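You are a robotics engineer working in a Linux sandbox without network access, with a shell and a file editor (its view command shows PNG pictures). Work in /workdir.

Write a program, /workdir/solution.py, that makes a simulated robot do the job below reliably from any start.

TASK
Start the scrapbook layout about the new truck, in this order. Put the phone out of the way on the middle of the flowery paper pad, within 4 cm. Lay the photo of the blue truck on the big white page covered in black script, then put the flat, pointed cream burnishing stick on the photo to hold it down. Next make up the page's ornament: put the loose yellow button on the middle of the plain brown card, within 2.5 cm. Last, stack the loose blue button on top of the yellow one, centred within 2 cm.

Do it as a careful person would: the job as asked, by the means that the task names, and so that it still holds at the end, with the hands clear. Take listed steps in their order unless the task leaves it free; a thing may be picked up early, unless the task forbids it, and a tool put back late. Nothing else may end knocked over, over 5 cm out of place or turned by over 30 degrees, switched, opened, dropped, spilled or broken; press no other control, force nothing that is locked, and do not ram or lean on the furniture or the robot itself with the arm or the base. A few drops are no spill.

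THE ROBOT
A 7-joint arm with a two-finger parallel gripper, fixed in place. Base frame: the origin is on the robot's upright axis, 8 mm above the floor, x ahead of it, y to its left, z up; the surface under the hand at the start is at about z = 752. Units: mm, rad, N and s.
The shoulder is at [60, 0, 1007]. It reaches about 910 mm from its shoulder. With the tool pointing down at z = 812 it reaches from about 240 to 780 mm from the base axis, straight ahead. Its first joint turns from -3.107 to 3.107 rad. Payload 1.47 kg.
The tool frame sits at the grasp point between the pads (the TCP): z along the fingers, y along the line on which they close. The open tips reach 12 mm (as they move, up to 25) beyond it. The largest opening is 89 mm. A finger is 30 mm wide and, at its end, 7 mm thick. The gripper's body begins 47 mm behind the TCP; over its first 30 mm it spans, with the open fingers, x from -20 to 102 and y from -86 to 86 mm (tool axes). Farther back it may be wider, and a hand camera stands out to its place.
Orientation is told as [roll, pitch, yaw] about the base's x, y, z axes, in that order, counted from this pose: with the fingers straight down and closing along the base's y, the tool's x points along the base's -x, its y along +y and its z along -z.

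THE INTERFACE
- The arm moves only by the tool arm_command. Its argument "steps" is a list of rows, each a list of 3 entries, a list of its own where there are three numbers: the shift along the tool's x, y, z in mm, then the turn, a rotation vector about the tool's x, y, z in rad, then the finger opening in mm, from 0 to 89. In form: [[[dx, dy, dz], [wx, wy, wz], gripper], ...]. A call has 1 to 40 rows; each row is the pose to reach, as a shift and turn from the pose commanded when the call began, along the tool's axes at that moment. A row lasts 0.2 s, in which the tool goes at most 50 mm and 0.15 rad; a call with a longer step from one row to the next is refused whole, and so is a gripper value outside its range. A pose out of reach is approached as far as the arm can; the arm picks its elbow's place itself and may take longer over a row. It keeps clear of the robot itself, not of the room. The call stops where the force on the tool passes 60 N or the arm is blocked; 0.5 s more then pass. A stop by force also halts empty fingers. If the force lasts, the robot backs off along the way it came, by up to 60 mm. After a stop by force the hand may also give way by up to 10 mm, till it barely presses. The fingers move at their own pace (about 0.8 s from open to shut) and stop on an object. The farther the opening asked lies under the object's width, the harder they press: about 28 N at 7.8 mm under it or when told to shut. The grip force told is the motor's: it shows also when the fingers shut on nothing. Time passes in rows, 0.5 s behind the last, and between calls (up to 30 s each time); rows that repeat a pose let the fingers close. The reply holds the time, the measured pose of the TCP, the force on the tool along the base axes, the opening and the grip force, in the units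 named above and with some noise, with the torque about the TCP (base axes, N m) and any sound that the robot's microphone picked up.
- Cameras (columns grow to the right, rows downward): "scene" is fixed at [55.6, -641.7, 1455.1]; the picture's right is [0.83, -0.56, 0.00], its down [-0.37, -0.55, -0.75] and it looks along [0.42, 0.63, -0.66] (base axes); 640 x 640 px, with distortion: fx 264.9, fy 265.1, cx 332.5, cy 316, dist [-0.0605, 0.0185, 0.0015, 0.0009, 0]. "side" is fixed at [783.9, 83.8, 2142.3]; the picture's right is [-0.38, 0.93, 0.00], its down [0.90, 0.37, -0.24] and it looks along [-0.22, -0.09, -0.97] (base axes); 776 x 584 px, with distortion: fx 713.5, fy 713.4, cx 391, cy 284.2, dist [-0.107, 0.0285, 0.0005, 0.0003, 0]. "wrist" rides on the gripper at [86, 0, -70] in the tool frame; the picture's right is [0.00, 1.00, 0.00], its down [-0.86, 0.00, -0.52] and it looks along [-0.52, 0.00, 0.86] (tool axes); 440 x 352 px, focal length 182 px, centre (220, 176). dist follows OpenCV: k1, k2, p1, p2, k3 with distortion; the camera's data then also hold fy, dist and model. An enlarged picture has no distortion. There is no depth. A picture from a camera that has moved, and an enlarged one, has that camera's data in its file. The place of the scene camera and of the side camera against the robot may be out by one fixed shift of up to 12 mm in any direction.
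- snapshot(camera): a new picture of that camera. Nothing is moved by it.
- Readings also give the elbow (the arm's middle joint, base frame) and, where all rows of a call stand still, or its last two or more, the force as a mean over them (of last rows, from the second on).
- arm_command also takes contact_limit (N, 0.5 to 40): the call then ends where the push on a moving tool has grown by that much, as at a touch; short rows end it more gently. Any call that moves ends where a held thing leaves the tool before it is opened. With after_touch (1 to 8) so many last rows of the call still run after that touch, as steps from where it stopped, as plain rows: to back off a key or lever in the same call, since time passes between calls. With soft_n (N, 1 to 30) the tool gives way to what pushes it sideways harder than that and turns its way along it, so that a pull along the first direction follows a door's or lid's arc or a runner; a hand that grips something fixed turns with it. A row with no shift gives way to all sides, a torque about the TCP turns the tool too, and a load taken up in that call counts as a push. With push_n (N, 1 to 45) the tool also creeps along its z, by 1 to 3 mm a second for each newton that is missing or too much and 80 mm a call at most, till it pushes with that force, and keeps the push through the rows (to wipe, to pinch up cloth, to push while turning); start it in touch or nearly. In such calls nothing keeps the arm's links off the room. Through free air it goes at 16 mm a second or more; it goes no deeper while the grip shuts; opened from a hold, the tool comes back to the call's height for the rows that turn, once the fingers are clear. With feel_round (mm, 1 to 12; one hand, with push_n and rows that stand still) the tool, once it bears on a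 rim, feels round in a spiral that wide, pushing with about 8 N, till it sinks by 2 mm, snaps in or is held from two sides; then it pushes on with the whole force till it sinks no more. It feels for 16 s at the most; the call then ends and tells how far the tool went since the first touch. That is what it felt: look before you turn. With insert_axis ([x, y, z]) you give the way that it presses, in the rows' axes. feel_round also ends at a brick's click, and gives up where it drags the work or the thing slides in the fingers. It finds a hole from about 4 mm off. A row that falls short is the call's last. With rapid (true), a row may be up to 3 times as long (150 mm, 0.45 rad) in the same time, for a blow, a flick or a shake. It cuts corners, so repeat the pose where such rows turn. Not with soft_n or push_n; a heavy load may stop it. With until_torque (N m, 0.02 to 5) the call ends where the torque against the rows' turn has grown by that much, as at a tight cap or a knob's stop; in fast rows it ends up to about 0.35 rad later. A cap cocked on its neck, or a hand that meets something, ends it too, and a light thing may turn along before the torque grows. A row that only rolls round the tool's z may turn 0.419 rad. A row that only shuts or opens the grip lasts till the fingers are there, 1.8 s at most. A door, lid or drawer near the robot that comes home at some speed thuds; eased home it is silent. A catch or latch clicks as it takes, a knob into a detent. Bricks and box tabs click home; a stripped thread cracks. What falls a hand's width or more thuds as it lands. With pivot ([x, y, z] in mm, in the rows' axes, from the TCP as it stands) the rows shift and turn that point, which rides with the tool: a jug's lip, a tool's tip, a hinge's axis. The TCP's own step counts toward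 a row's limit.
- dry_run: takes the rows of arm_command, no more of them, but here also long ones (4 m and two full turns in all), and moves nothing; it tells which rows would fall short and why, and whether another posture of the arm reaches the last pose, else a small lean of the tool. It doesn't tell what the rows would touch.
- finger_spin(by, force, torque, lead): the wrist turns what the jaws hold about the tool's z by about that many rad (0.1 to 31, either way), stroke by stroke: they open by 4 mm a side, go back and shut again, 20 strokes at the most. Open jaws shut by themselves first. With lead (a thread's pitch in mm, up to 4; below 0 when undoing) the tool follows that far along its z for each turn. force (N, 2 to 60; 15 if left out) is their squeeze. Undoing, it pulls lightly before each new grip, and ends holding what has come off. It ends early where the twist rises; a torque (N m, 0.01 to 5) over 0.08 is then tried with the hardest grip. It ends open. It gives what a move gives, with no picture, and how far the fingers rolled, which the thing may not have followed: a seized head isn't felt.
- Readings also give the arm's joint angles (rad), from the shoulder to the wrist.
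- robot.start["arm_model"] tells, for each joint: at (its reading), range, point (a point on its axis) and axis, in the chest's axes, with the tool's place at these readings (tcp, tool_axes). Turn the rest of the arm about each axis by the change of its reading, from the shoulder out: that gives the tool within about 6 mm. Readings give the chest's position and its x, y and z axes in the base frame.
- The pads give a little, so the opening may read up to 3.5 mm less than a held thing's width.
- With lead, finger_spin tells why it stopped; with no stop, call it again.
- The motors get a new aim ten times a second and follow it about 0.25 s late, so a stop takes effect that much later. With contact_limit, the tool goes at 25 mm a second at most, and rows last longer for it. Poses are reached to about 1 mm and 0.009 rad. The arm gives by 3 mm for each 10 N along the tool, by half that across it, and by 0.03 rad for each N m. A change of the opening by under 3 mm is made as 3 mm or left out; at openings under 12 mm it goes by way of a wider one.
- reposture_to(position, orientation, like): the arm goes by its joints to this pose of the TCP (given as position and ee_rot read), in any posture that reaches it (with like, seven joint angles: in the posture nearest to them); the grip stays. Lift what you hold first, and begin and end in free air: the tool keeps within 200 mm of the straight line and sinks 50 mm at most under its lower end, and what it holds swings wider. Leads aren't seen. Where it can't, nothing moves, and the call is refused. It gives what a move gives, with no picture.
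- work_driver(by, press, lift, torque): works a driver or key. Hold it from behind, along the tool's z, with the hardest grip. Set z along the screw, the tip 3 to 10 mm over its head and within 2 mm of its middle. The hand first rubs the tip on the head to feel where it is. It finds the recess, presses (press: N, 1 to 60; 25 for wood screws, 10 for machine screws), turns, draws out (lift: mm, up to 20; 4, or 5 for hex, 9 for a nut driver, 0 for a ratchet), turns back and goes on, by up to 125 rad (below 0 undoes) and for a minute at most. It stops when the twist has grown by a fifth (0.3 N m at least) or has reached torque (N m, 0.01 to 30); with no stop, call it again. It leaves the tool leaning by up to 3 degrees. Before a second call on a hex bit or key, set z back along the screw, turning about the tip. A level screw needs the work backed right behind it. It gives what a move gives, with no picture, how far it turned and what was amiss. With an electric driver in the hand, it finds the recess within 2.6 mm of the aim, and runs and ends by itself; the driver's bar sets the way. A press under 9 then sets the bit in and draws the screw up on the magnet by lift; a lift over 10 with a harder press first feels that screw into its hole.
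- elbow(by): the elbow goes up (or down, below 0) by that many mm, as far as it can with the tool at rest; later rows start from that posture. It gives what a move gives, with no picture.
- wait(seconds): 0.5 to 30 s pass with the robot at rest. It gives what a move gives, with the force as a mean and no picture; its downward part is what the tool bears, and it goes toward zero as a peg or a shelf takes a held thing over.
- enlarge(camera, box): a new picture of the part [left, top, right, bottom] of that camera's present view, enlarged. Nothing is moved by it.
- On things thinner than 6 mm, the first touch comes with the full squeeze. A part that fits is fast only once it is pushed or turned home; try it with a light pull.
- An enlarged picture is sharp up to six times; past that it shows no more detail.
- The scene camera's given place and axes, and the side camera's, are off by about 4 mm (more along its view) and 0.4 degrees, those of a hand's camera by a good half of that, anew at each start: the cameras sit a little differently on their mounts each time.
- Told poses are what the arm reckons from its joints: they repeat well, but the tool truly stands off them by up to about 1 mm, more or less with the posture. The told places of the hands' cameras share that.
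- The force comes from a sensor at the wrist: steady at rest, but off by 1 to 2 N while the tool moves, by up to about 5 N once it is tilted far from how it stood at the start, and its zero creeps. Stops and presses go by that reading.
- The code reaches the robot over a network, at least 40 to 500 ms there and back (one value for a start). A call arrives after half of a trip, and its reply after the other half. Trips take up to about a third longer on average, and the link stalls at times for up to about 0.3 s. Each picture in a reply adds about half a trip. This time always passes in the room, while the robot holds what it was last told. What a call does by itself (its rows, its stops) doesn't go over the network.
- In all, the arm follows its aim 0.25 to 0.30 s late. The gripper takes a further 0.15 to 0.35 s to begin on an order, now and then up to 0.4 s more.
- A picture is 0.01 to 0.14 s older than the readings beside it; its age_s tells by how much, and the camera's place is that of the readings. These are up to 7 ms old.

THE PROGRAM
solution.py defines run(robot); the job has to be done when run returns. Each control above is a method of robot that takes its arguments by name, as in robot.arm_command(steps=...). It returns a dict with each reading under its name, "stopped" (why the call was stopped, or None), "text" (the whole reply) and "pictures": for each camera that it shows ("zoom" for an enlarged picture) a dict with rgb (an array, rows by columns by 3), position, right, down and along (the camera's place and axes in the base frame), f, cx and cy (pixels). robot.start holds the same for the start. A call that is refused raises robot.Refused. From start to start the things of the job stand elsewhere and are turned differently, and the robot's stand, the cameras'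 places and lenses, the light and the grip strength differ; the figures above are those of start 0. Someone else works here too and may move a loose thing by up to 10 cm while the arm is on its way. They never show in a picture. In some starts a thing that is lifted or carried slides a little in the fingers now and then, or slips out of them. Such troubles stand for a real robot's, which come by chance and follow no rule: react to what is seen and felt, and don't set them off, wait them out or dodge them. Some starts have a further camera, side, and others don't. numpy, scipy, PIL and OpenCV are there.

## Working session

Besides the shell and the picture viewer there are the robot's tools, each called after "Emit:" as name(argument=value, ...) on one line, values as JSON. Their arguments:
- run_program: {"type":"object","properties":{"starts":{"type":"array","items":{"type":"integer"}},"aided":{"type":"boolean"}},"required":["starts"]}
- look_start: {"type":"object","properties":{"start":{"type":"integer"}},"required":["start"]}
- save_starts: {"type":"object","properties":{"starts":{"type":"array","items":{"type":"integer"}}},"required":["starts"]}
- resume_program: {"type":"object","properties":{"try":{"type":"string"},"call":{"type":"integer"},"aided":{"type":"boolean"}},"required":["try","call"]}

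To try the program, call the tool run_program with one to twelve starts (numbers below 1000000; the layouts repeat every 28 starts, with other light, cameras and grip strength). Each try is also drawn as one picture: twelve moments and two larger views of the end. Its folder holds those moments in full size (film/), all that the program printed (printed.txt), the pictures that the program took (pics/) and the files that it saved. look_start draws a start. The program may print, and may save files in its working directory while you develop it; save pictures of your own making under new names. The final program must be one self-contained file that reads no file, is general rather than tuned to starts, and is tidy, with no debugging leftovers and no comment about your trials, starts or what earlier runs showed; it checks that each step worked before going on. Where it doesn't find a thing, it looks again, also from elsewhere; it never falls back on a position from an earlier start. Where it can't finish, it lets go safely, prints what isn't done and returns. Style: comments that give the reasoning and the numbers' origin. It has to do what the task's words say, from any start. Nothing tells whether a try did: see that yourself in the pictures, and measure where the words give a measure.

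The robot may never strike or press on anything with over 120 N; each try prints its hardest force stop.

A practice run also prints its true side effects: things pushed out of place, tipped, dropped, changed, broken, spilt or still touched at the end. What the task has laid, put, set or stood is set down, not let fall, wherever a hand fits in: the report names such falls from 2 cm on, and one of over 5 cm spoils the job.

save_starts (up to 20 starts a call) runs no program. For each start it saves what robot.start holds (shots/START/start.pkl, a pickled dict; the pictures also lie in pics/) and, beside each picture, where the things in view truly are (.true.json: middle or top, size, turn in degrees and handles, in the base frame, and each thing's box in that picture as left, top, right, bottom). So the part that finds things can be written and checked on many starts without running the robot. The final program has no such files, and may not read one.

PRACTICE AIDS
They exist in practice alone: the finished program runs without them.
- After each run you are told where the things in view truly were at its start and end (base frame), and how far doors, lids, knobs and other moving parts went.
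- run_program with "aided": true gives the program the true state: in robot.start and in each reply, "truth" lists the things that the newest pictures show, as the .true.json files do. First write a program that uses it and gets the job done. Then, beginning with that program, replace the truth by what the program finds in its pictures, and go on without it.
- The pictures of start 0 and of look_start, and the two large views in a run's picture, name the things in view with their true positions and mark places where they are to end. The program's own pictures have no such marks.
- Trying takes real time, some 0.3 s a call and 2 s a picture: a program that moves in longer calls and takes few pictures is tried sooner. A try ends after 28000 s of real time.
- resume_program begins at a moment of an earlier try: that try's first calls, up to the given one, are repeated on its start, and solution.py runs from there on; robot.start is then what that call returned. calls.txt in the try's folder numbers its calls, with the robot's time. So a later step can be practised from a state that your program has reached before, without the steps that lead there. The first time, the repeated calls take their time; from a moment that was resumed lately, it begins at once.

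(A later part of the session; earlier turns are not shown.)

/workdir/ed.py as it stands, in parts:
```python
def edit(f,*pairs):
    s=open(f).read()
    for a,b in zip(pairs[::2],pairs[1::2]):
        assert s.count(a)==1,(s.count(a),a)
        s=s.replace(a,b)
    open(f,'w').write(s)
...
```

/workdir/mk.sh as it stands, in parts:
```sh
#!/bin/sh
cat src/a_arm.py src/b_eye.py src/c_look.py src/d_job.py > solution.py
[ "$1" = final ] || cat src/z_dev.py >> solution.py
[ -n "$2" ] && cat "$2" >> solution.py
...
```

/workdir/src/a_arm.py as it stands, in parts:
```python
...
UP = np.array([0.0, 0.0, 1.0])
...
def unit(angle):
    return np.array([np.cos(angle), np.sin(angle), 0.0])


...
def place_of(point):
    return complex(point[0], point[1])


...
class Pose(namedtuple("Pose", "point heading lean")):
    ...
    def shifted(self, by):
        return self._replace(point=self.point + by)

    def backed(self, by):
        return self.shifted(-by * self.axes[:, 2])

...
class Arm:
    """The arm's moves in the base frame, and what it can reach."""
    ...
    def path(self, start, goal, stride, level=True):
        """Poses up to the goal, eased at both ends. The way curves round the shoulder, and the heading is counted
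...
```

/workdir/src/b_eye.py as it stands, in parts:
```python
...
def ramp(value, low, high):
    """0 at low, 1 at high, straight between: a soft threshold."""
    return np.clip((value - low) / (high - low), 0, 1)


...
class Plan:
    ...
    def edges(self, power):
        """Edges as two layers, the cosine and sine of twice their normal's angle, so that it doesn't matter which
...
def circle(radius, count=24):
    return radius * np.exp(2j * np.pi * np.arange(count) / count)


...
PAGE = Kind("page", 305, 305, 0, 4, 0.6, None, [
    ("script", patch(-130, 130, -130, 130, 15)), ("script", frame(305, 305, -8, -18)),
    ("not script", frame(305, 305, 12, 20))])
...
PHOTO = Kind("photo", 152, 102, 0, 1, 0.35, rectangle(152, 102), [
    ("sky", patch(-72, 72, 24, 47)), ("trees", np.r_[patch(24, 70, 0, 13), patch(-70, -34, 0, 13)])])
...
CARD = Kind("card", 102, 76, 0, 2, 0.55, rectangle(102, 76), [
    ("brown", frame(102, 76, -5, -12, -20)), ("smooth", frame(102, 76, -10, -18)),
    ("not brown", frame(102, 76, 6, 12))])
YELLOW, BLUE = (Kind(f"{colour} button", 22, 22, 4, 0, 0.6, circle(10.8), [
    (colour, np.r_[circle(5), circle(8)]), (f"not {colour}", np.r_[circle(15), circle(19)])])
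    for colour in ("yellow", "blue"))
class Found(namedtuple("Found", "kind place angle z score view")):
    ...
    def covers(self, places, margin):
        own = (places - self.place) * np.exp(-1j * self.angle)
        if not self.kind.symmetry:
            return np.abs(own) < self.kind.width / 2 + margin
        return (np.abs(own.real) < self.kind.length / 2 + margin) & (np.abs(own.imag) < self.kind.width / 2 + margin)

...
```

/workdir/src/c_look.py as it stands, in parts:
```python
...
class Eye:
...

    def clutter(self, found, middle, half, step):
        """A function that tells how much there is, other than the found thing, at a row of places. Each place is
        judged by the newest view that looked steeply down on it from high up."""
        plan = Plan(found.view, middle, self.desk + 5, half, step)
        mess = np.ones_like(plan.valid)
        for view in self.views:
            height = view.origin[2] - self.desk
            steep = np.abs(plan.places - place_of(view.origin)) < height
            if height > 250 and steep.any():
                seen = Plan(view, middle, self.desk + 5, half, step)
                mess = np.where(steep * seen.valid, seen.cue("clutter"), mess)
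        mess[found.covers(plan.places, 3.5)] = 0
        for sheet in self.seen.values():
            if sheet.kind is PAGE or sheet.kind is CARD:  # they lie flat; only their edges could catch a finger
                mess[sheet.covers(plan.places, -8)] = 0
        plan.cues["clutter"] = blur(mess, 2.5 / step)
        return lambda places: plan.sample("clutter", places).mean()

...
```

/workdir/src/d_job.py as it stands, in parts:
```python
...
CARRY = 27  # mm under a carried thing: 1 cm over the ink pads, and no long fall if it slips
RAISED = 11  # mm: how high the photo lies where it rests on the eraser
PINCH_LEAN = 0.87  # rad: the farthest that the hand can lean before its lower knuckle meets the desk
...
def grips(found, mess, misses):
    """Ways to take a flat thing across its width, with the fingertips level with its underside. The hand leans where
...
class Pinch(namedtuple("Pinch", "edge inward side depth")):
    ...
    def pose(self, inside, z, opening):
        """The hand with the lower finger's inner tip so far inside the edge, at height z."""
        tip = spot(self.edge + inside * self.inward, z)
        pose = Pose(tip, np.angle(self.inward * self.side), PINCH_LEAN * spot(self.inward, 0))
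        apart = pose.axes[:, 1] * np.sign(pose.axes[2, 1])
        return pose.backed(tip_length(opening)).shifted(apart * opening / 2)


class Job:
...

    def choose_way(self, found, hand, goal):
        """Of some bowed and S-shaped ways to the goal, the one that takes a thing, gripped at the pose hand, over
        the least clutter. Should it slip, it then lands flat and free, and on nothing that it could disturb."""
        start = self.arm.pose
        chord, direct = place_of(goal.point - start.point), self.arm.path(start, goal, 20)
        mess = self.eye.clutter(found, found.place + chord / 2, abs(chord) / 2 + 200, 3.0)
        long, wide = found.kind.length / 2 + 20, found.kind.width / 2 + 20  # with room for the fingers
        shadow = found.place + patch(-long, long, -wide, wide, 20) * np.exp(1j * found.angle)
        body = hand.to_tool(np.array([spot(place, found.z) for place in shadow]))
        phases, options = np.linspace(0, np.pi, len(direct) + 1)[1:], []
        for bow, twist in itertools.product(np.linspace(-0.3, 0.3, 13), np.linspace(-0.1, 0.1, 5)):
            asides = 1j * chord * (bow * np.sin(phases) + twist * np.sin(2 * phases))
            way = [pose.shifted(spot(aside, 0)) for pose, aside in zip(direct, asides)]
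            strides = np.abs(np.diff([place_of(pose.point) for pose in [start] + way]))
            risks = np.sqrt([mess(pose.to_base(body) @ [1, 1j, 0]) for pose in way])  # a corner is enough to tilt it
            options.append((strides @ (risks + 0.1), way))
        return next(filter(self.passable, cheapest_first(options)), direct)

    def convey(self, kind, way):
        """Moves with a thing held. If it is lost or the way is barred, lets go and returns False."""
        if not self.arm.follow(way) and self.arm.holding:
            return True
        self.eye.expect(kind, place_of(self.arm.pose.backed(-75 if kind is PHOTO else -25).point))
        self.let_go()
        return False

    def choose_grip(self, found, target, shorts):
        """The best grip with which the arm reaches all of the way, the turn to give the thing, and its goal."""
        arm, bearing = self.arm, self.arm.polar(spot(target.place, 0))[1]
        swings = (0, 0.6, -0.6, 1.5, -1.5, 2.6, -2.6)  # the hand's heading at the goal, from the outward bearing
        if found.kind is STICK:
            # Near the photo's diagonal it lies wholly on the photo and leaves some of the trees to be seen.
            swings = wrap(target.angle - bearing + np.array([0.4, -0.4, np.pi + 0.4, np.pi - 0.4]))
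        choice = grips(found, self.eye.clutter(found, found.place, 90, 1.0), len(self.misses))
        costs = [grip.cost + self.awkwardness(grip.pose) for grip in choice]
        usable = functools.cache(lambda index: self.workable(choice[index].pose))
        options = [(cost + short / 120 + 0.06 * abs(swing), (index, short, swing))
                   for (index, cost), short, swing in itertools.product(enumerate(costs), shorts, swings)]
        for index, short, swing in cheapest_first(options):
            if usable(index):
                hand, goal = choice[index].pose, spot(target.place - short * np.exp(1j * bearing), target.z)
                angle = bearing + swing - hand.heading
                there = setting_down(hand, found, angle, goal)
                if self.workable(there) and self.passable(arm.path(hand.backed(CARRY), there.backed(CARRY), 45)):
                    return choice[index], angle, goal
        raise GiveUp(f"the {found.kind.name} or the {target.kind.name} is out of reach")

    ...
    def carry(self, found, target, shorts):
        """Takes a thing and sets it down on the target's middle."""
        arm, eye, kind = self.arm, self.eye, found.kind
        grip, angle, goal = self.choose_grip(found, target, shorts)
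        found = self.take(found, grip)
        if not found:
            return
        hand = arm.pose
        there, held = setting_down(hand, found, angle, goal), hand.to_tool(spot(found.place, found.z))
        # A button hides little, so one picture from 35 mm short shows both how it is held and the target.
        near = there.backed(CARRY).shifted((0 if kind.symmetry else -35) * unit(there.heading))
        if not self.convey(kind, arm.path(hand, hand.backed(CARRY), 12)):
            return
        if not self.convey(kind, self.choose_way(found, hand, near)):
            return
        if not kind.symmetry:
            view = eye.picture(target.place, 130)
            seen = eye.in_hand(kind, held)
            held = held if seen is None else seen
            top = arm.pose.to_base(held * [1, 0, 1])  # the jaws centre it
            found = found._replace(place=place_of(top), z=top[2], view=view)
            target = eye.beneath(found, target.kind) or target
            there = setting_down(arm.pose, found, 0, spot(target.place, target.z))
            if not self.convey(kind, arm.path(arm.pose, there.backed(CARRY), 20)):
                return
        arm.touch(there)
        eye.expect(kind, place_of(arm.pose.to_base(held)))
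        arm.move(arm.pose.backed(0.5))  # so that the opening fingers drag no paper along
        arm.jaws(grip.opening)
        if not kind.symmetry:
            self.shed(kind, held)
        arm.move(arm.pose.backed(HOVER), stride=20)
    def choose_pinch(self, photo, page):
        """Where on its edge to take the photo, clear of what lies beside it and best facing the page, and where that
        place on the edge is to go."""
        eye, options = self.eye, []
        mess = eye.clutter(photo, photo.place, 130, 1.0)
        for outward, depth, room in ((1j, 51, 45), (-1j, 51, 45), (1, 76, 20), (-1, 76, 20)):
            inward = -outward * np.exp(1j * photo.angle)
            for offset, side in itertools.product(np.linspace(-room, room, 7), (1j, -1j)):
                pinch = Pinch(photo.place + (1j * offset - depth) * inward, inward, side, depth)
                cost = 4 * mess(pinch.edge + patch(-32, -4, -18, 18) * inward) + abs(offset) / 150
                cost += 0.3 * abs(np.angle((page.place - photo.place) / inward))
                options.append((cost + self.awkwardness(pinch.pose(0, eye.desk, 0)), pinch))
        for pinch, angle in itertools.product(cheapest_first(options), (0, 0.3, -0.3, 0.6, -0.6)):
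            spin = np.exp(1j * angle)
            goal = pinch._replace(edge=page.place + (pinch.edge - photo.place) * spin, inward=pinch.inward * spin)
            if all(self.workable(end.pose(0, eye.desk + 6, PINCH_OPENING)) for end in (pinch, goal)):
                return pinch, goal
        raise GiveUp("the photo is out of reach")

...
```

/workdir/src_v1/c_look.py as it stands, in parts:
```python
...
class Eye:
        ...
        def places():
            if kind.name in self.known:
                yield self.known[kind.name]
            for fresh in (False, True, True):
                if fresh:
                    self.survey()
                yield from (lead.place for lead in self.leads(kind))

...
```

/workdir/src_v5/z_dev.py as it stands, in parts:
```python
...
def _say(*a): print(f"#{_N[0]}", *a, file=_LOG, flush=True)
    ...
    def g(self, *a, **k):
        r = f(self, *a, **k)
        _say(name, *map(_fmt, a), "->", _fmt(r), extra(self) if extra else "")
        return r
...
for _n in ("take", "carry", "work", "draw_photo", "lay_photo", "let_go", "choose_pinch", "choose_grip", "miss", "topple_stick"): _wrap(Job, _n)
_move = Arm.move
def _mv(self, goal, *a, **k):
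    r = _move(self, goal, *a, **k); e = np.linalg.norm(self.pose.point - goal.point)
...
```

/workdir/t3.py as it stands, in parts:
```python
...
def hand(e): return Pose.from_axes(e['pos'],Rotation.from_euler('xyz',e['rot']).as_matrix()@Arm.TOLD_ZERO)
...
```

```bash
cd /workdir && cat > e3.py <<'E'
from ed import *
C,D='src/c_look.py','src/d_job.py'
edit(C,
'''    def clutter(self, found, middle, half, step):
        """A function that tells how much there is, other than the found thing, at a row of places. Each place is
        judged by the newest view that looked steeply down on it from high up."""''',
'''    def clutter(self, found, middle, half, step, hem):
        """A function that tells how much there is, other than the found thing, at a row of places. Each place is
        judged by the newest view that looked steeply down on it from high up. The page and the card lie flat and
        count as nothing, out to hem mm beyond their edges."""''',
'''            if sheet.kind is PAGE or sheet.kind is CARD:  # they lie flat; only their edges could catch a finger
                mess[sheet.covers(plan.places, -8)] = 0''',
'''            if sheet.kind is PAGE or sheet.kind is CARD:
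                mess[sheet.covers(plan.places, hem)] = 0''')
edit(D,
'''RAISED = 11''','''SKIM = 12  # mm under a button where the desk is clear: about its radius, so a fall leaves it no room to turn over
RAISED = 11''',
'''        choice = grips(found, self.eye.clutter(found, found.place, 90, 1.0), len(self.misses))
''','''        mess = self.eye.clutter(found, found.place, 90, 1.0, hem=-8)  # a sheet's edge could catch a finger
        choice = grips(found, mess, len(self.misses))
''',
'''    def choose_way(self, found, hand, goal):
        """Of some bowed and S-shaped ways to the goal, the one that takes a thing, gripped at the pose hand, over
        the least clutter. Should it slip, it then lands flat and free, and on nothing that it could disturb."""''',
'''    def choose_way(self, found, hand, goal, rise):
        """Of some bowed and S-shaped ways to the goal, the one that takes a thing, gripped at the pose hand, over
        the least clutter. Should it slip, it then lands flat and free, and on nothing that it could disturb. Over
        what clutter is left, the way is higher by the rise."""''',
'abs(chord) / 2 + 200, 3.0)','abs(chord) / 2 + 200, 3.0, hem=8)',
'''            options.append((strides @ (risks + 0.1), way))
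''','''            hops = ramp(risks, 0.1, 0.25)  # from the grain of the bare desk to the corner of a thing
            hops = rise * np.maximum(hops, np.convolve(hops, [0.5, 0, 0.5])[1:-1])  # begun a row early
            options.append((strides @ (risks + 0.1), [pose.shifted(hop * UP) for pose, hop in zip(way, hops)]))
''',
'''        # A button hides little, so one picture from 35 mm short shows both how it is held and the target.
        near = there.backed(CARRY).shifted((0 if kind.symmetry else -35) * unit(there.heading))
        if not self.convey(kind, arm.path(hand, hand.backed(CARRY), 12)):
            return
        if not self.convey(kind, self.choose_way(found, hand, near)):
''','''        # A button hides little, so one picture from 35 mm short shows both how it is held and the target.
        lift, short = (CARRY, 0) if kind.symmetry else (SKIM, 35)
        near = there.backed(lift).shifted(-short * unit(there.heading))
        if not self.convey(kind, arm.path(hand, hand.backed(lift), 12)):
            return
        if not self.convey(kind, self.choose_way(found, hand, near, CARRY - lift)):
''',
'arm.path(arm.pose, there.backed(CARRY), 20)','arm.path(arm.pose, there.backed(lift), 20)')
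edit('src/z_dev.py','''_move = Arm.move
''','''_cw = Job.choose_way
def _way(self, found, hand, goal, rise):
    w = _cw(self, found, hand, goal, rise)
    _say("way", found.kind.name, *["%d" % (p.point[2] - hand.point[2]) for p in w]); return w
Job.choose_way = _way
_move = Arm.move
''')
E
python e3.py && ./mk.sh dev && cat t27.py
```

```text
# offline route planning on saved survey pictures
from rv import *
import dl,pickle,time
ims=[]
class R: pass
for s in [int(a) for a in sys.argv[1:]]:
    d=dl.data(s); r=R(); r.start=pickle.load(open(f'shots/{s}/start.pkl','rb')); job=Job(r); eye=job.eye; arm=job.arm
    eye.desk=dl.get(d,'script scrapbook page')[0]['centre'][2]; votes=np.zeros((50,50))
    for e in d['D'][:6]:
        p=e['pic']; o,A=cam(p); ax=A@CT.T; eye.views.append(View(p,np.zeros(6),Pose.from_axes(o-ax@[86,0,-70],ax),89,votes))
    eye.survey_views=eye.views
    for k in (PAGE,PAD,PHONE,STICK,CARD,YELLOW,BLUE): eye.seen[k.name]=eye.leads(k)[0]
    eye.seen['photo']=eye.seen['page']._replace(kind=PHOTO,angle=arm.polar(spot(eye.seen['page'].place,0))[1]+.5)
    mid=(eye.seen['page'].place+eye.seen['paper pad'].place+eye.seen['card'].place)/3; im=np.zeros((420,420,3),np.uint8); best=np.full((420,420),1e9)
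    for v in eye.views:
        P=Plan(v,mid,eye.desk,420,2); px=v.pixels(np.dstack([P.places.real,P.places.imag,P.valid*0+eye.desk])).astype(np.float32)
        dist=np.abs(P.places-place_of(v.origin))+1e9*(1-P.valid); m=dist<best; best=np.minimum(best,dist); im[m]=cv2.remap(v.rgb,px,None,1)[m]
    for st,c in zip(STEPS,((255,0,0),0,(0,255,0),(255,255,0),(0,80,255))):
        if st.kind is PHOTO: continue
        f=eye.seen[st.kind.name]; t0=time.time(); g,a,goal=job.choose_grip(f,eye.seen[st.target.name],st.shorts); t1=time.time()
        h=g.pose.backed(27); arm.reply=dict(arm.reply,position=h.point,ee_rot=Rotation.from_matrix(h.axes@arm.TOLD_ZERO).as_euler('xyz'))
        end=setting_down(g.pose,f,a,goal).backed(27); way=job.choose_way(f,g.pose,end); print(f'{t1-t0:.1f}/{time.time()-t1:.1f}',end=' ')
        q=lambda z:(int(((z-P.corner)/2).real),int(((z-P.corner)/2).imag))
        for p in way: cv2.circle(im,q(place_of(p.point)),2,c,-1)
        if st.kind is PHONE:
            body=g.pose.to_tool(np.array([spot(x,f.z) for x in f.place+rectangle(164,81)*np.exp(1j*f.angle)]))
            for p in way[3::5]: cv2.polylines(im,[np.array([q(x) for x in p.to_base(body)@[1,1j,0]])],True,c,1)
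    ims.append(im[::-1])
save('v/a.png',grid(ims,3))
```

```bash
cd /workdir && export OMP_NUM_THREADS=1 && python - <<'E'
from ed import *
edit('src/d_job.py','eye.clutter(photo, photo.place, 130, 1.0)','eye.clutter(photo, photo.place, 130, 1.0, hem=-8)')
edit('t27.py',"if st.kind is PHOTO: continue","if st.kind.symmetry: continue","h=g.pose.backed(27)","h=g.pose.backed(12)",".backed(27); way=job.choose_way(f,g.pose,end)",".backed(12); way=job.choose_way(f,g.pose,end,15)",
"for p in way: cv2.circle(im,q(place_of(p.point)),2,c,-1)","for p in way: cv2.circle(im,q(place_of(p.point)),int(1+(p.point[2]-h.point[2])/3),(255,0,0) if st.kind is YELLOW else c,1)")
E
./mk.sh dev; python t27.py 0 2 4 5 14 15
```

```text
0.1/0.2 0.1/0.1 Traceback (most recent call last):
  File "/workdir/t27.py", line 7, in <module>
    d=dl.data(s); r=R(); r.start=pickle.load(open(f'shots/{s}/start.pkl','rb')); job=Job(r); eye=job.eye; arm=job.arm
  File "/workdir/dl.py", line 4, in data
    d=pickle.load(open(f'data/s{s}.pkl','rb'))
                  ~~~~^^^^^^^^^^^^^^^^^^^^^^^
FileNotFoundError: [Errno 2] No such file or directory: 'data/s2.pkl'
```

View /workdir/v/a.png

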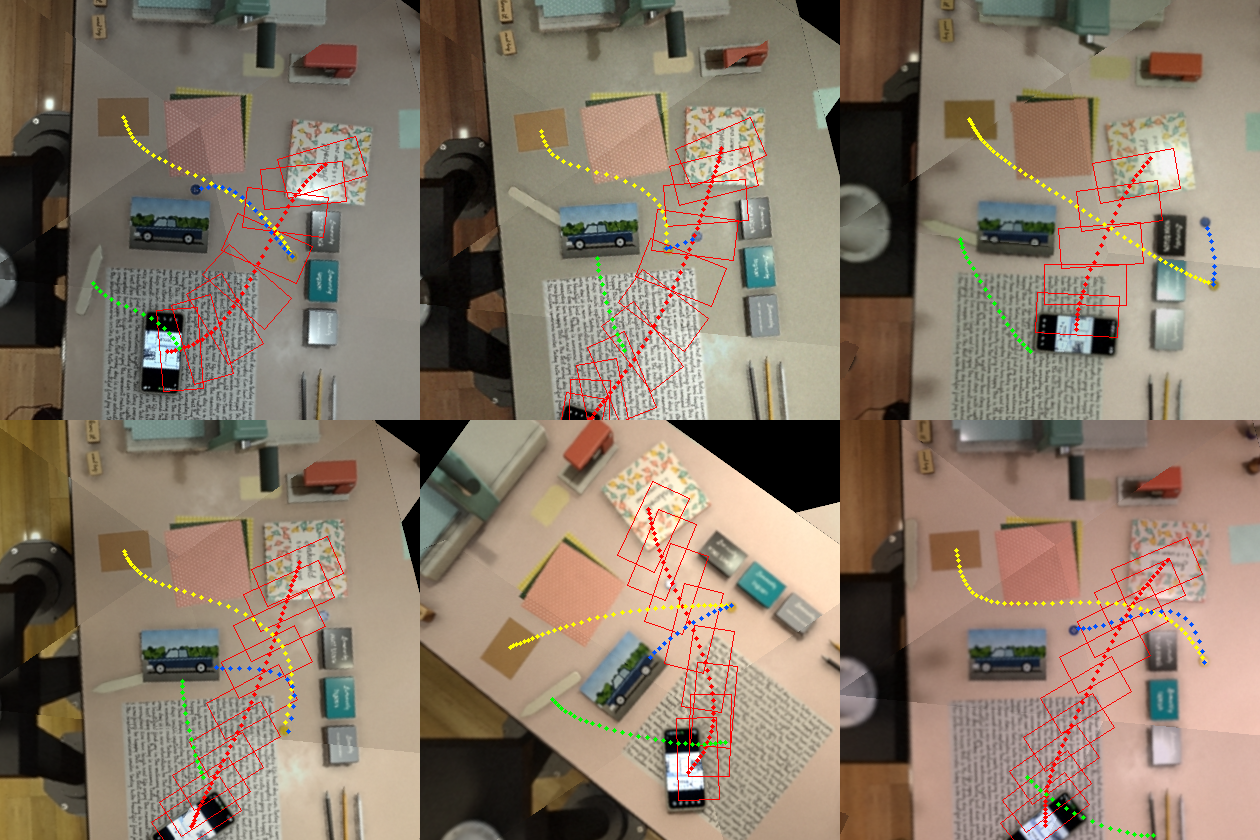

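Emit:
run_program(starts=[58,60,71,79], aided=true)

```text
start 58: the program ran to its end; ended at 420 s after 176 calls; force stops 0; side effects: none; picture: runs/040_start58/film.png
truly, at the start (base frame, mm): phone middle [486.0, 7.0, 770.0], turned 66.0 degrees; paper pad middle [719.0, 364.0, 767.0], turned 78.0 degrees; truck photo middle [419.0, 187.0, 775.0], its own corners [[339.0, 232.0, 774.0], [346.0, 131.0, 774.0], [498.0, 142.0, 774.0], [491.0, 243.0, 774.0]], 100% lying open; script scrapbook page middle [470.0, -51.0, 764.0], its own corners [[304.0, 86.0, 764.0], [333.0, -217.0, 764.0], [637.0, -188.0, 764.0], [607.0, 116.0, 764.0]], 100% lying open; paper burnisher middle [303.0, 268.0, 767.0], turned 160.0 degrees; button middle [625.0, 158.0, 765.0], turned -153.0 degrees; kraft card middle [300.0, 387.0, 764.0], its own corners [[244.0, 417.0, 764.0], [255.0, 342.0, 764.0], [356.0, 357.0, 764.0], [345.0, 432.0, 764.0]], 100% lying open; button middle [498.0, 239.0, 765.0], turned -169.0 degrees; pink dotted paper middle [465.0, 371.0, 765.0], its own corners [[375.0, 431.0, 765.0], [405.0, 281.0, 765.0], [555.0, 311.0, 765.0], [525.0, 461.0, 765.0]], 100% lying open; teal ink pad lid middle [731.0, 120.0, 775.0], turned -85.0 degrees; stamp cleaning pad lid middle [740.0, 26.0, 775.0], turned -85.0 degrees; teal ink pad middle [731.0, 120.0, 770.0], turned -85.0 degrees; stamp cleaning pad middle [740.0, 26.0, 770.0], turned -85.0 degrees; green sprig paper middle [470.0, 380.0, 764.0], its own corners [[386.0, 447.0, 764.0], [403.0, 296.0, 764.0], [554.0, 312.0, 764.0], [538.0, 464.0, 764.0]], 100% lying open
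truly, at the end (base frame, mm): phone middle [720.0, 362.0, 776.0], turned 119.0 degrees; paper pad middle [719.0, 364.0, 767.0], turned 78.0 degrees; truck photo middle [470.0, -51.0, 764.0], its own corners [[391.0, -5.0, 764.0], [397.0, -106.0, 764.0], [550.0, -97.0, 764.0], [543.0, 5.0, 764.0]], 100% lying open; script scrapbook page middle [471.0, -51.0, 764.0], its own corners [[305.0, 86.0, 764.0], [335.0, -217.0, 764.0], [638.0, -187.0, 764.0], [608.0, 116.0, 764.0]], 100% lying open; paper burnisher middle [469.0, -50.0, 767.0], turned 160.0 degrees; button middle [299.0, 384.0, 766.0], turned -122.0 degrees; kraft card middle [300.0, 387.0, 764.0], its own corners [[244.0, 417.0, 764.0], [255.0, 342.0, 764.0], [355.0, 356.0, 764.0], [344.0, 432.0, 764.0]], 100% lying open; button middle [298.0, 383.0, 769.0], turned -143.0 degrees; eraser middle [418.0, 191.0, 769.0], turned 5.0 degrees; pink dotted paper middle [465.0, 371.0, 765.0], its own corners [[375.0, 431.0, 765.0], [405.0, 281.0, 765.0], [555.0, 311.0, 765.0], [525.0, 461.0, 765.0]], 100% lying open; green sprig paper middle [470.0, 380.0, 764.0], its own corners [[386.0, 447.0, 764.0], [403.0, 296.0, 764.0], [554.0, 312.0, 764.0], [538.0, 464.0, 764.0]], 100% lying open; road trip stamp middle [234.0, 558.0, 777.0], turned -78.0 degrees; yellow check paper middle [476.0, 388.0, 764.0], its own corners [[398.0, 463.0, 764.0], [401.0, 310.0, 764.0], [553.0, 314.0, 764.0], [550.0, 466.0, 764.0]], 100% lying open; embossing crank middle [475.0, 563.0, 887.0], turned to 0.0 degrees (shut 0.0, open 1440.0); love it stamp middle [228.0, 619.0, 777.0], turned -84.0 degrees; embossing folder's lid middle [359.0, 658.0, 802.0], turned to -0.0 degrees (shut 0.0, open 110.0)
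truly, parts that move: embossing crank turns from 0 (shut) to 1440 (open) degrees: 0 at the start, 0 to 0 on the way, 0 at the end; embossing folder's lid turns from 0 (shut) to 110 (open) degrees: -0 at the start, -0 to -0 on the way, -0 at the end; embossing folder slides from 0 (shut) to 200 (open) mm: 0 at the start, 0 to 0 on the way, 0 at the end; volume down key slides from 0 (shut) to 1 (open) mm: -0 at the start, -0 to -0 on the way, -0 at the end; volume up key slides from 0 (shut) to 1 (open) mm: -0 at the start, -0 to -0 on the way, -0 at the end; phone side key slides from 0 (shut) to 1 (open) mm: -0 at the start, -0 to -0 on the way, -0 at the end; paper pad's cover turns from 0 (shut) to 180 (open) degrees: -0 at the start, -0 to -0 on the way, -0 at the end; punch lever turns from 0 (shut) to 12 (open) degrees: -0 at the start, -0 to -0 on the way, -0 at the end

start 60: the program ran to its end; ended at 220 s after 81 calls; force stops 0; side effects: none; picture: runs/040_start60/film.png
truly, at the start (base frame, mm): phone middle [519.0, -215.0, 769.0], turned -95.0 degrees; paper pad middle [665.0, 138.0, 767.0], turned 98.0 degrees; truck photo middle [400.0, -5.0, 775.0], its own corners [[327.0, 50.0, 774.0], [321.0, -51.0, 774.0], [474.0, -60.0, 774.0], [479.0, 41.0, 774.0]], 100% lying open; script scrapbook page middle [421.0, -247.0, 764.0], its own corners [[273.0, -90.0, 764.0], [264.0, -395.0, 764.0], [569.0, -404.0, 764.0], [578.0, -99.0, 764.0]], 100% lying open; paper burnisher middle [278.0, -14.0, 766.0], turned -18.0 degrees; button middle [792.0, -117.0, 765.0], turned -91.0 degrees; kraft card middle [308.0, 209.0, 764.0], its own corners [[257.0, 246.0, 764.0], [258.0, 170.0, 764.0], [359.0, 171.0, 764.0], [358.0,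 248.0, 764.0]], 100% lying open; button middle [775.0, 7.0, 765.0], turned 102.0 degrees; pink dotted paper middle [470.0, 172.0, 764.0], its own corners [[389.0, 243.0, 764.0], [399.0, 90.0, 764.0], [551.0, 101.0, 764.0], [541.0, 253.0, 764.0]], 100% lying open; green sprig paper middle [476.0, 180.0, 764.0], its own corners [[401.0, 257.0, 764.0], [399.0, 105.0, 764.0], [551.0, 102.0, 764.0], [554.0, 254.0, 764.0]], 100% lying open; yellow check paper middle [482.0, 187.0, 764.0], its own corners [[415.0, 271.0, 764.0], [399.0, 120.0, 764.0], [550.0, 104.0, 764.0], [566.0, 255.0, 764.0]], 100% lying open; embossing crank middle [504.0, 361.0, 886.0], turned to 0.0 degrees (shut 0.0, open 1440.0); blank gift tag middle [587.0, 314.0, 764.0], its own corners [[616.0, 335.0, 764.0], [548.0, 338.0, 764.0], [546.0, 293.0, 764.0], [615.0, 290.0, 764.0]], 100% lying open; paper pad's cover middle [667.0, 138.0, 769.0], turned to -0.0 degrees (shut 0.0, open 180.0); road trip stamp middle [264.0, 386.0, 776.0], turned -85.0 degrees; embossing folder's lid middle [401.0, 470.0, 801.0], turned to -0.0 degrees (shut 0.0, open 110.0)
truly, at the end (base frame, mm): phone middle [664.0, 137.0, 775.0], turned -78.0 degrees; paper pad middle [665.0, 138.0, 767.0], turned 98.0 degrees; truck photo middle [422.0, -248.0, 764.0], its own corners [[348.0, -193.0, 764.0], [343.0, -294.0, 764.0], [495.0, -303.0, 764.0], [501.0, -201.0, 764.0]], 100% lying open; script scrapbook page middle [421.0, -247.0, 764.0], its own corners [[273.0, -90.0, 764.0], [265.0, -395.0, 764.0], [570.0, -403.0, 764.0], [578.0, -99.0, 764.0]], 100% lying open; paper burnisher middle [278.0, -14.0, 766.0], turned -18.0 degrees; button middle [792.0, -117.0, 765.0], turned -91.0 degrees; kraft card middle [308.0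, 209.0, 764.0], its own corners [[257.0, 246.0, 764.0], [258.0, 170.0, 764.0], [359.0, 171.0, 764.0], [358.0, 248.0, 764.0]], 100% lying open; button middle [775.0, 7.0, 765.0], turned 102.0 degrees; road trip stamp middle [264.0, 386.0, 776.0], turned -85.0 degrees
truly, parts that move: embossing crank turns from 0 (shut) to 1440 (open) degrees: 0 at the start, 0 to 0 on the way, 0 at the end; paper pad's cover turns from 0 (shut) to 180 (open) degrees: -0 at the start, -0 to -0 on the way, -0 at the end; embossing folder's lid turns from 0 (shut) to 110 (open) degrees: -0 at the start, -0 to -0 on the way, -0 at the end; punch lever turns from 0 (shut) to 12 (open) degrees: -0 at the start, -0 to -0 on the way, -0 at the end; embossing folder slides from 0 (shut) to 200 (open) mm: 0 at the start, 0 to 0 on the way, 0 at the end; phone side key slides from 0 (shut) to 1 (open) mm: -0 at the start, -0 to -0 on the way, -0 at the end; volume up key slides from 0 (shut) to 1 (open) mm: -0 at the start, -0 to -0 on the way, -0 at the end; volume down key slides from 0 (shut) to 1 (open) mm: -0 at the start, -0 to -0 on the way, -0 at the end
Stopped, as row 1 steps farther than a row can; nothing moved. Not done: put the stick on the photo; put the yellow button on the card; stack the blue button on the yellow one.

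start 71: the program ran to its end; ended at 397 s after 159 calls; force stops 0; side effects: none; picture: runs/040_start71/film.png
truly, at the start (base frame, mm): phone middle [522.0, -186.0, 770.0], turned 73.0 degrees; paper pad middle [767.0, 143.0, 767.0], turned 173.0 degrees; truck photo middle [431.0, 6.0, 775.0], its own corners [[361.0, 65.0, 775.0], [350.0, -36.0, 775.0], [501.0, -53.0, 775.0], [513.0, 48.0, 775.0]], 100% lying open; script scrapbook page middle [438.0, -237.0, 764.0], its own corners [[300.0, -72.0, 764.0], [273.0, -376.0, 764.0], [577.0, -402.0, 764.0], [603.0, -98.0, 764.0]], 100% lying open; paper burnisher middle [303.0, 52.0, 767.0], turned 168.0 degrees; button middle [656.0, -49.0, 766.0], turned -87.0 degrees; kraft card middle [351.0, 224.0, 764.0], its own corners [[301.0, 264.0, 764.0], [298.0, 188.0, 764.0], [400.0, 184.0, 764.0], [403.0, 260.0, 764.0]], 100% lying open; button middle [791.0, -24.0, 766.0], turned -124.0 degrees; long white offcut middle [162.0, -528.0, 762.0], its own corners [[161.0, -449.0, 762.0], [155.0, -607.0, 762.0], [164.0, -607.0, 762.0], [170.0, -449.0, 762.0]], 100% lying open; narrow paper strip middle [282.0, -598.0, 776.0], its own corners [[235.0, -580.0, 775.0], [232.0, -589.0, 775.0], [329.0, -615.0, 777.0], [331.0, -607.0, 777.0]], 100% lying open; yellow honeycomb tag middle [320.0, -596.0, 777.0], its own corners [[318.0, -578.0, 777.0], [308.0, -611.0, 778.0], [325.0, -614.0, 778.0], [327.0, -580.0, 777.0]], 100% lying open; floral die cut middle [292.0, -602.0, 778.0], its own corners [[287.0, -579.0, 778.0], [278.0, -620.0, 777.0], [296.0, -624.0, 778.0], [306.0, -583.0, 778.0]], 100% lying open; sage flowered scrap middle [245.0, -607.0, 775.0], its own corners [[230.0, -588.0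, 774.0], [224.0, -619.0, 774.0], [260.0, -625.0, 776.0], [265.0, -594.0, 776.0]], 100% lying open; cream paper strip middle [375.0, -596.0, 776.0], its own corners [[301.0, -578.0, 776.0], [299.0, -594.0, 776.0], [450.0, -615.0, 776.0], [452.0, -598.0, 776.0]], 100% lying open; black paper pennant middle [245.0, -623.0, 777.0], its own corners [[250.0, -610.0, 777.0], [236.0, -624.0, 776.0], [250.0, -630.0, 777.0], [250.0, -610.0, 777.0]], 100% lying open; orange paper strip middle [313.0, -623.0, 778.0], its own corners [[267.0, -610.0, 779.0], [265.0, -621.0, 778.0], [359.0, -635.0, 778.0], [361.0, -625.0, 778.0]], 100% lying open
truly, at the end (base frame, mm): phone middle [765.0, 142.0, 776.0], turned 101.0 degrees; paper pad middle [767.0, 143.0, 767.0], turned 173.0 degrees; truck photo middle [443.0, -237.0, 764.0], its own corners [[373.0, -178.0, 764.0], [362.0, -279.0, 764.0], [514.0, -295.0, 764.0], [525.0, -194.0, 764.0]], 100% lying open; script scrapbook page middle [438.0, -238.0, 764.0], its own corners [[299.0, -74.0, 764.0], [273.0, -377.0, 764.0], [577.0, -403.0, 764.0], [603.0, -100.0, 764.0]], 100% lying open; paper burnisher middle [442.0, -234.0, 768.0], turned 151.0 degrees; button middle [348.0, 222.0, 766.0], turned -49.0 degrees; kraft card middle [351.0, 224.0, 764.0], its own corners [[301.0, 264.0, 764.0], [299.0, 188.0, 764.0], [400.0, 184.0, 764.0], [403.0, 260.0, 764.0]], 100% lying open; button middle [347.0, 223.0, 770.0], turned -87.0 degrees; road trip stamp middle [317.0, 404.0, 777.0], turned -88.0 degrees; eraser middle [431.0, 6.0, 770.0], turned -5.0 degrees; pink dotted paper middle [510.0, 179.0, 765.0], its own corners [[433.0, 254.0, 765.0], [435.0, 101.0, 765.0], [587.0, 103.0, 765.0], [585.0, 256.0, 765.0]], 100% lying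 open; green sprig paper middle [517.0, 186.0, 764.0], its own corners [[447.0, 268.0, 764.0], [435.0, 116.0, 764.0], [587.0, 104.0, 764.0], [599.0, 256.0, 764.0]], 100% lying open; yellow check paper middle [524.0, 193.0, 764.0], its own corners [[461.0, 281.0, 764.0], [436.0, 130.0, 764.0], [587.0, 106.0, 764.0], [611.0, 256.0, 764.0]], 100% lying open; embossing crank middle [554.0, 365.0, 887.0], turned to 0.0 degrees (shut 0.0, open 1440.0); love it stamp middle [323.0, 466.0, 777.0], turned -94.0 degrees; embossing folder's lid middle [458.0, 480.0, 802.0], turned to -0.0 degrees (shut 0.0, open 110.0)
truly, parts that move: embossing crank turns from 0 (shut) to 1440 (open) degrees: 0 at the start, 0 to 0 on the way, 0 at the end; paper pad's cover turns from 0 (shut) to 180 (open) degrees: -0 at the start, -0 to -0 on the way, -0 at the end; punch lever turns from 0 (shut) to 12 (open) degrees: -0 at the start, -0 to -0 on the way, -0 at the end; embossing folder's lid turns from 0 (shut) to 110 (open) degrees: -0 at the start, -0 to -0 on the way, -0 at the end; embossing folder slides from 0 (shut) to 200 (open) mm: 0 at the start, 0 to 0 on the way, 0 at the end; volume up key slides from 0 (shut) to 1 (open) mm: -0 at the start, -0 to -0 on the way, -0 at the end; volume down key slides from 0 (shut) to 1 (open) mm: -0 at the start, -0 to -0 on the way, -0 at the end

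start 79: the program ran to its end; ended at 551 s after 215 calls; force stops 1, the hardest at 80 N; side effects: none; picture: runs/040_start79/film.png
truly, at the start (base frame, mm): phone middle [477.0, -271.0, 760.0], turned -51.0 degrees; paper pad middle [722.0, 262.0, 758.0], turned 176.0 degrees; truck photo middle [402.0, 77.0, 766.0], its own corners [[326.0, 127.0, 765.0], [326.0, 26.0, 765.0], [479.0, 26.0, 765.0], [478.0, 128.0, 765.0]], 100% lying open; script scrapbook page middle [438.0, -164.0, 755.0], its own corners [[281.0, -16.0, 755.0], [290.0, -321.0, 755.0], [595.0, -312.0, 755.0], [585.0, -7.0, 755.0]], 100% lying open; paper burnisher middle [209.0, 276.0, 757.0], turned 90.0 degrees; button middle [793.0, 62.0, 756.0], turned 42.0 degrees; kraft card middle [297.0, 284.0, 755.0], its own corners [[244.0, 318.0, 755.0], [249.0, 242.0, 755.0], [351.0, 250.0, 755.0], [345.0, 326.0, 755.0]], 100% lying open; button middle [533.0, 125.0, 756.0], turned -39.0 degrees; embossing crank middle [483.0, 448.0, 878.0], turned to 0.0 degrees (shut 0.0, open 1440.0); road trip stamp middle [243.0, 459.0, 767.0], turned -82.0 degrees; pink dotted paper middle [461.0, 257.0, 755.0], its own corners [[375.0, 323.0, 755.0], [395.0, 172.0, 755.0], [546.0, 192.0, 755.0], [527.0, 343.0, 755.0]], 100% lying open; green sprig paper middle [467.0, 265.0, 755.0], its own corners [[387.0, 338.0, 755.0], [394.0, 186.0, 755.0], [546.0, 193.0, 755.0], [540.0, 345.0, 755.0]], 100% lying open; yellow check paper middle [472.0, 274.0, 755.0], its own corners [[400.0, 353.0, 755.0], [393.0, 201.0, 755.0], [545.0, 194.0, 755.0], [552.0, 346.0, 755.0]], 100% lying open; love it stamp middle [241.0, 521.0, 767.0], turned -88.0 degrees; embossing folder's lid middle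 [374.0, 551.0, 792.0], turned to -0.0 degrees (shut 0.0, open 110.0); embossing folder middle [378.0, 551.0, 787.0], slid to 0.0 (shut 0.0, open 200.0)
truly, at the end (base frame, mm): phone middle [721.0, 261.0, 767.0], turned -68.0 degrees; paper pad middle [722.0, 262.0, 758.0], turned 176.0 degrees; truck photo middle [439.0, -172.0, 755.0], its own corners [[362.0, -123.0, 755.0], [364.0, -224.0, 755.0], [516.0, -221.0, 755.0], [514.0, -119.0, 755.0]], 100% lying open; script scrapbook page middle [438.0, -167.0, 755.0], its own corners [[278.0, -22.0, 755.0], [293.0, -326.0, 755.0], [597.0, -312.0, 755.0], [583.0, -7.0, 755.0]], 100% lying open; paper burnisher middle [440.0, -170.0, 758.0], turned -22.0 degrees; button middle [294.0, 291.0, 757.0], turned 87.0 degrees; kraft card middle [303.0, 285.0, 755.0], its own corners [[250.0, 319.0, 755.0], [255.0, 243.0, 755.0], [356.0, 250.0, 755.0], [351.0, 326.0, 755.0]], 100% lying open; button middle [294.0, 291.0, 760.0], turned -24.0 degrees; pink dotted paper middle [461.0, 257.0, 755.0], its own corners [[375.0, 323.0, 755.0], [395.0, 172.0, 755.0], [546.0, 192.0, 755.0], [527.0, 343.0, 755.0]], 100% lying open; road trip stamp middle [243.0, 459.0, 767.0], turned -82.0 degrees; eraser middle [402.0, 77.0, 760.0], turned 1.0 degrees; green sprig paper middle [467.0, 265.0, 755.0], its own corners [[387.0, 338.0, 755.0], [394.0, 186.0, 755.0], [546.0, 193.0, 755.0], [540.0, 345.0, 755.0]], 100% lying open; yellow check paper middle [472.0, 274.0, 755.0], its own corners [[400.0, 353.0, 755.0], [393.0, 201.0, 755.0], [545.0, 194.0, 755.0], [552.0, 346.0, 755.0]], 100% lying open; embossing crank middle [483.0, 448.0, 878.0], turned to 0.0 degrees (shut 0.0, open 1440.0); love it stamp middle [241.0, 521.0, 767.0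], turned -88.0 degrees; embossing folder's lid middle [374.0, 551.0, 792.0], turned to -0.0 degrees (shut 0.0, open 110.0)
truly, parts that move: embossing crank turns from 0 (shut) to 1440 (open) degrees: 0 at the start, 0 to 0 on the way, 0 at the end; embossing folder's lid turns from 0 (shut) to 110 (open) degrees: -0 at the start, -0 to -0 on the way, -0 at the end; embossing folder slides from 0 (shut) to 200 (open) mm: 0 at the start, 0 to 0 on the way, 0 at the end; volume up key slides from 0 (shut) to 1 (open) mm: -0 at the start, -0 to -0 on the way, -0 at the end; volume down key slides from 0 (shut) to 1 (open) mm: -0 at the start, -0 to -0 on the way, -0 at the end; phone side key slides from 0 (shut) to 1 (open) mm: -0 at the start, -0 to -0 on the way, -0 at the end; paper pad's cover turns from 0 (shut) to 180 (open) degrees: -0 at the start, -0 to -0 on the way, -0 at the end; punch lever turns from 0 (shut) to 12 (open) degrees: -0 at the start, -0 to -0 on the way, -0 at the end
```

```bash
cd /workdir && python lg.py | cut -c1-420; grep -h " way .*button" runs/040*/log.txt
```

```text
start58 sv 1 carr 6 lay 1 DONE #176 cpu 63 | pad:66,41,42 phone:82,81h,80,81 page:99,98,99 photo:90,89h,78,78,59,80 stick:91,85h,66,66 card:87,83,89,87 yello:96,93h,94!,97,92h,20g,70g,96,95,0,1 blue:97,96h,97!,97,96h,28g,77g,97,97
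start60 sv 1 carr 1 lay 1 NOT DONE #80 cpu 54 | pad:52,40 phone:82,73h,81 page:99,91 photo:90,89h,77 stick:38,53,35
     #80 MOVE P(-86,261,1041.7 h2.08 l-0.10,0.17) None err 55.0 [-0.244, 0.963, 2.505, 2.627, -0.616, 1.223, 0.539] 88.8
start71 sv 1 carr 5 lay 1 DONE #159 cpu 75 | pad:66,46,46 phone:78,79h,79,79 page:99,97,94 photo:78,72h,63,64,48,65 stick:89,85h,91!,90,87h,66,67 card:97,94,97,97 yello:97,95h,42g,73g,96,95,1,0 blue:97,95h,13g,59g,97,97
     #82 miss P(305,52,788.0 h6.07 l0.00,0.00) 38 -> None 
     #82 take <stick 304.1,52.2 a348 z768.8 s0.89> G(P(304,52,788.0 h6.07 l0.00,0.00) c0.03) -> None 
start79 sv 1 carr 10 lay 1 DONE #215 cpu 67 | pad:57,38,39 phone:81,61h,77,79 page:99,93,93 photo:90,85h,83,83,66,84 stick:81,70h,67,67 card:96,66,95,92 yello:74,96h,10g,62g,96,97,97,97,97,96,96,95,1,1 blue:97,95h,97,88h,97,88h,97,96h,97,97h,97,97,97h,97,94h,0g,22g,97,97
     #140 miss P(273,257,779.9 h0.00 l0.00,0.00) 38 -> None 
     #140 take <blue button 273.1,256.7 a0 z758.8 s0.97> G(P(273,257,779.9 h0.00 l0.00,0.00) c0.07) -> None 
     #150 miss P(283,257,779.9 h0.00 l0.00,0.00) 38 -> None 
     #150 take <blue button 273.6,257.1 a0 z758.8 s0.97> G(P(283,257,779.9 h0.00 l0.00,0.00) c0.14) -> None 
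     #160 miss P(281,252,779.9 h5.76 l0.00,0.00) 38 -> None 
     #160 take <blue button 273.4,256.8 a0 z758.8 s0.97> G(P(281,252,779.9 h5.76 l0.00,0.00) c0.21) -> None 
     #172 miss P(273,257,779.9 h5.76 l0.00,0.00) 38 -> None 
     #172 take <blue button 273.8,257.1 a0 z758.8 s0.97> G(P(274,257,779.9 h5.76 l0.00,0.00) c0.21) -> None 
#102 way yellow button 23 21 18 14 13 11 11 16 20 26 26 26 26 26 20 16 13 14 13 12 11 11 11 11 11 11 11 11 11 11 11
#118 way yellow button 23 19 15 13 13 18 26 26 26 26 26 26 26 18 11 11 11 11 11 11 11 11 11 11 11 11
#140 way blue button 26 24 22 17 13 12 12 12 13 13 13 14 14 14 15 15 15 15
#156 way blue button 26 27 23 19 14 15 15
#116 way yellow button 27 25 20 16 13 12 11 11 11 11 11 19 26 26 26 26 26 26 25 23 17 11 11 11 11 11 11 10 10 10 10 10 10 10
#138 way blue button 26 26 26 26 26 26 26 26 26 27 27 25 18 13 12 12 12 12 17 23 27 28 28 28 28 28 28 27 20 17 13 14 14 14 14 14 14 14 14 14 14 14 14
#104 way yellow button 18 26 26 26 26 26 26 26 26 26 26 26 26 18 13 11 14 19 26 26 26 26 22 19 19 18 17 14 13 15 18 21 21 22 20 17 14 12 12 12 12 12 12 12 12 12 12
#127 way blue button 24 22 18 15 12 11 12 12 13 13 13 13 13 14 14 14 15 15 15 15 15 16 16
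#195 way blue button 13 15
```

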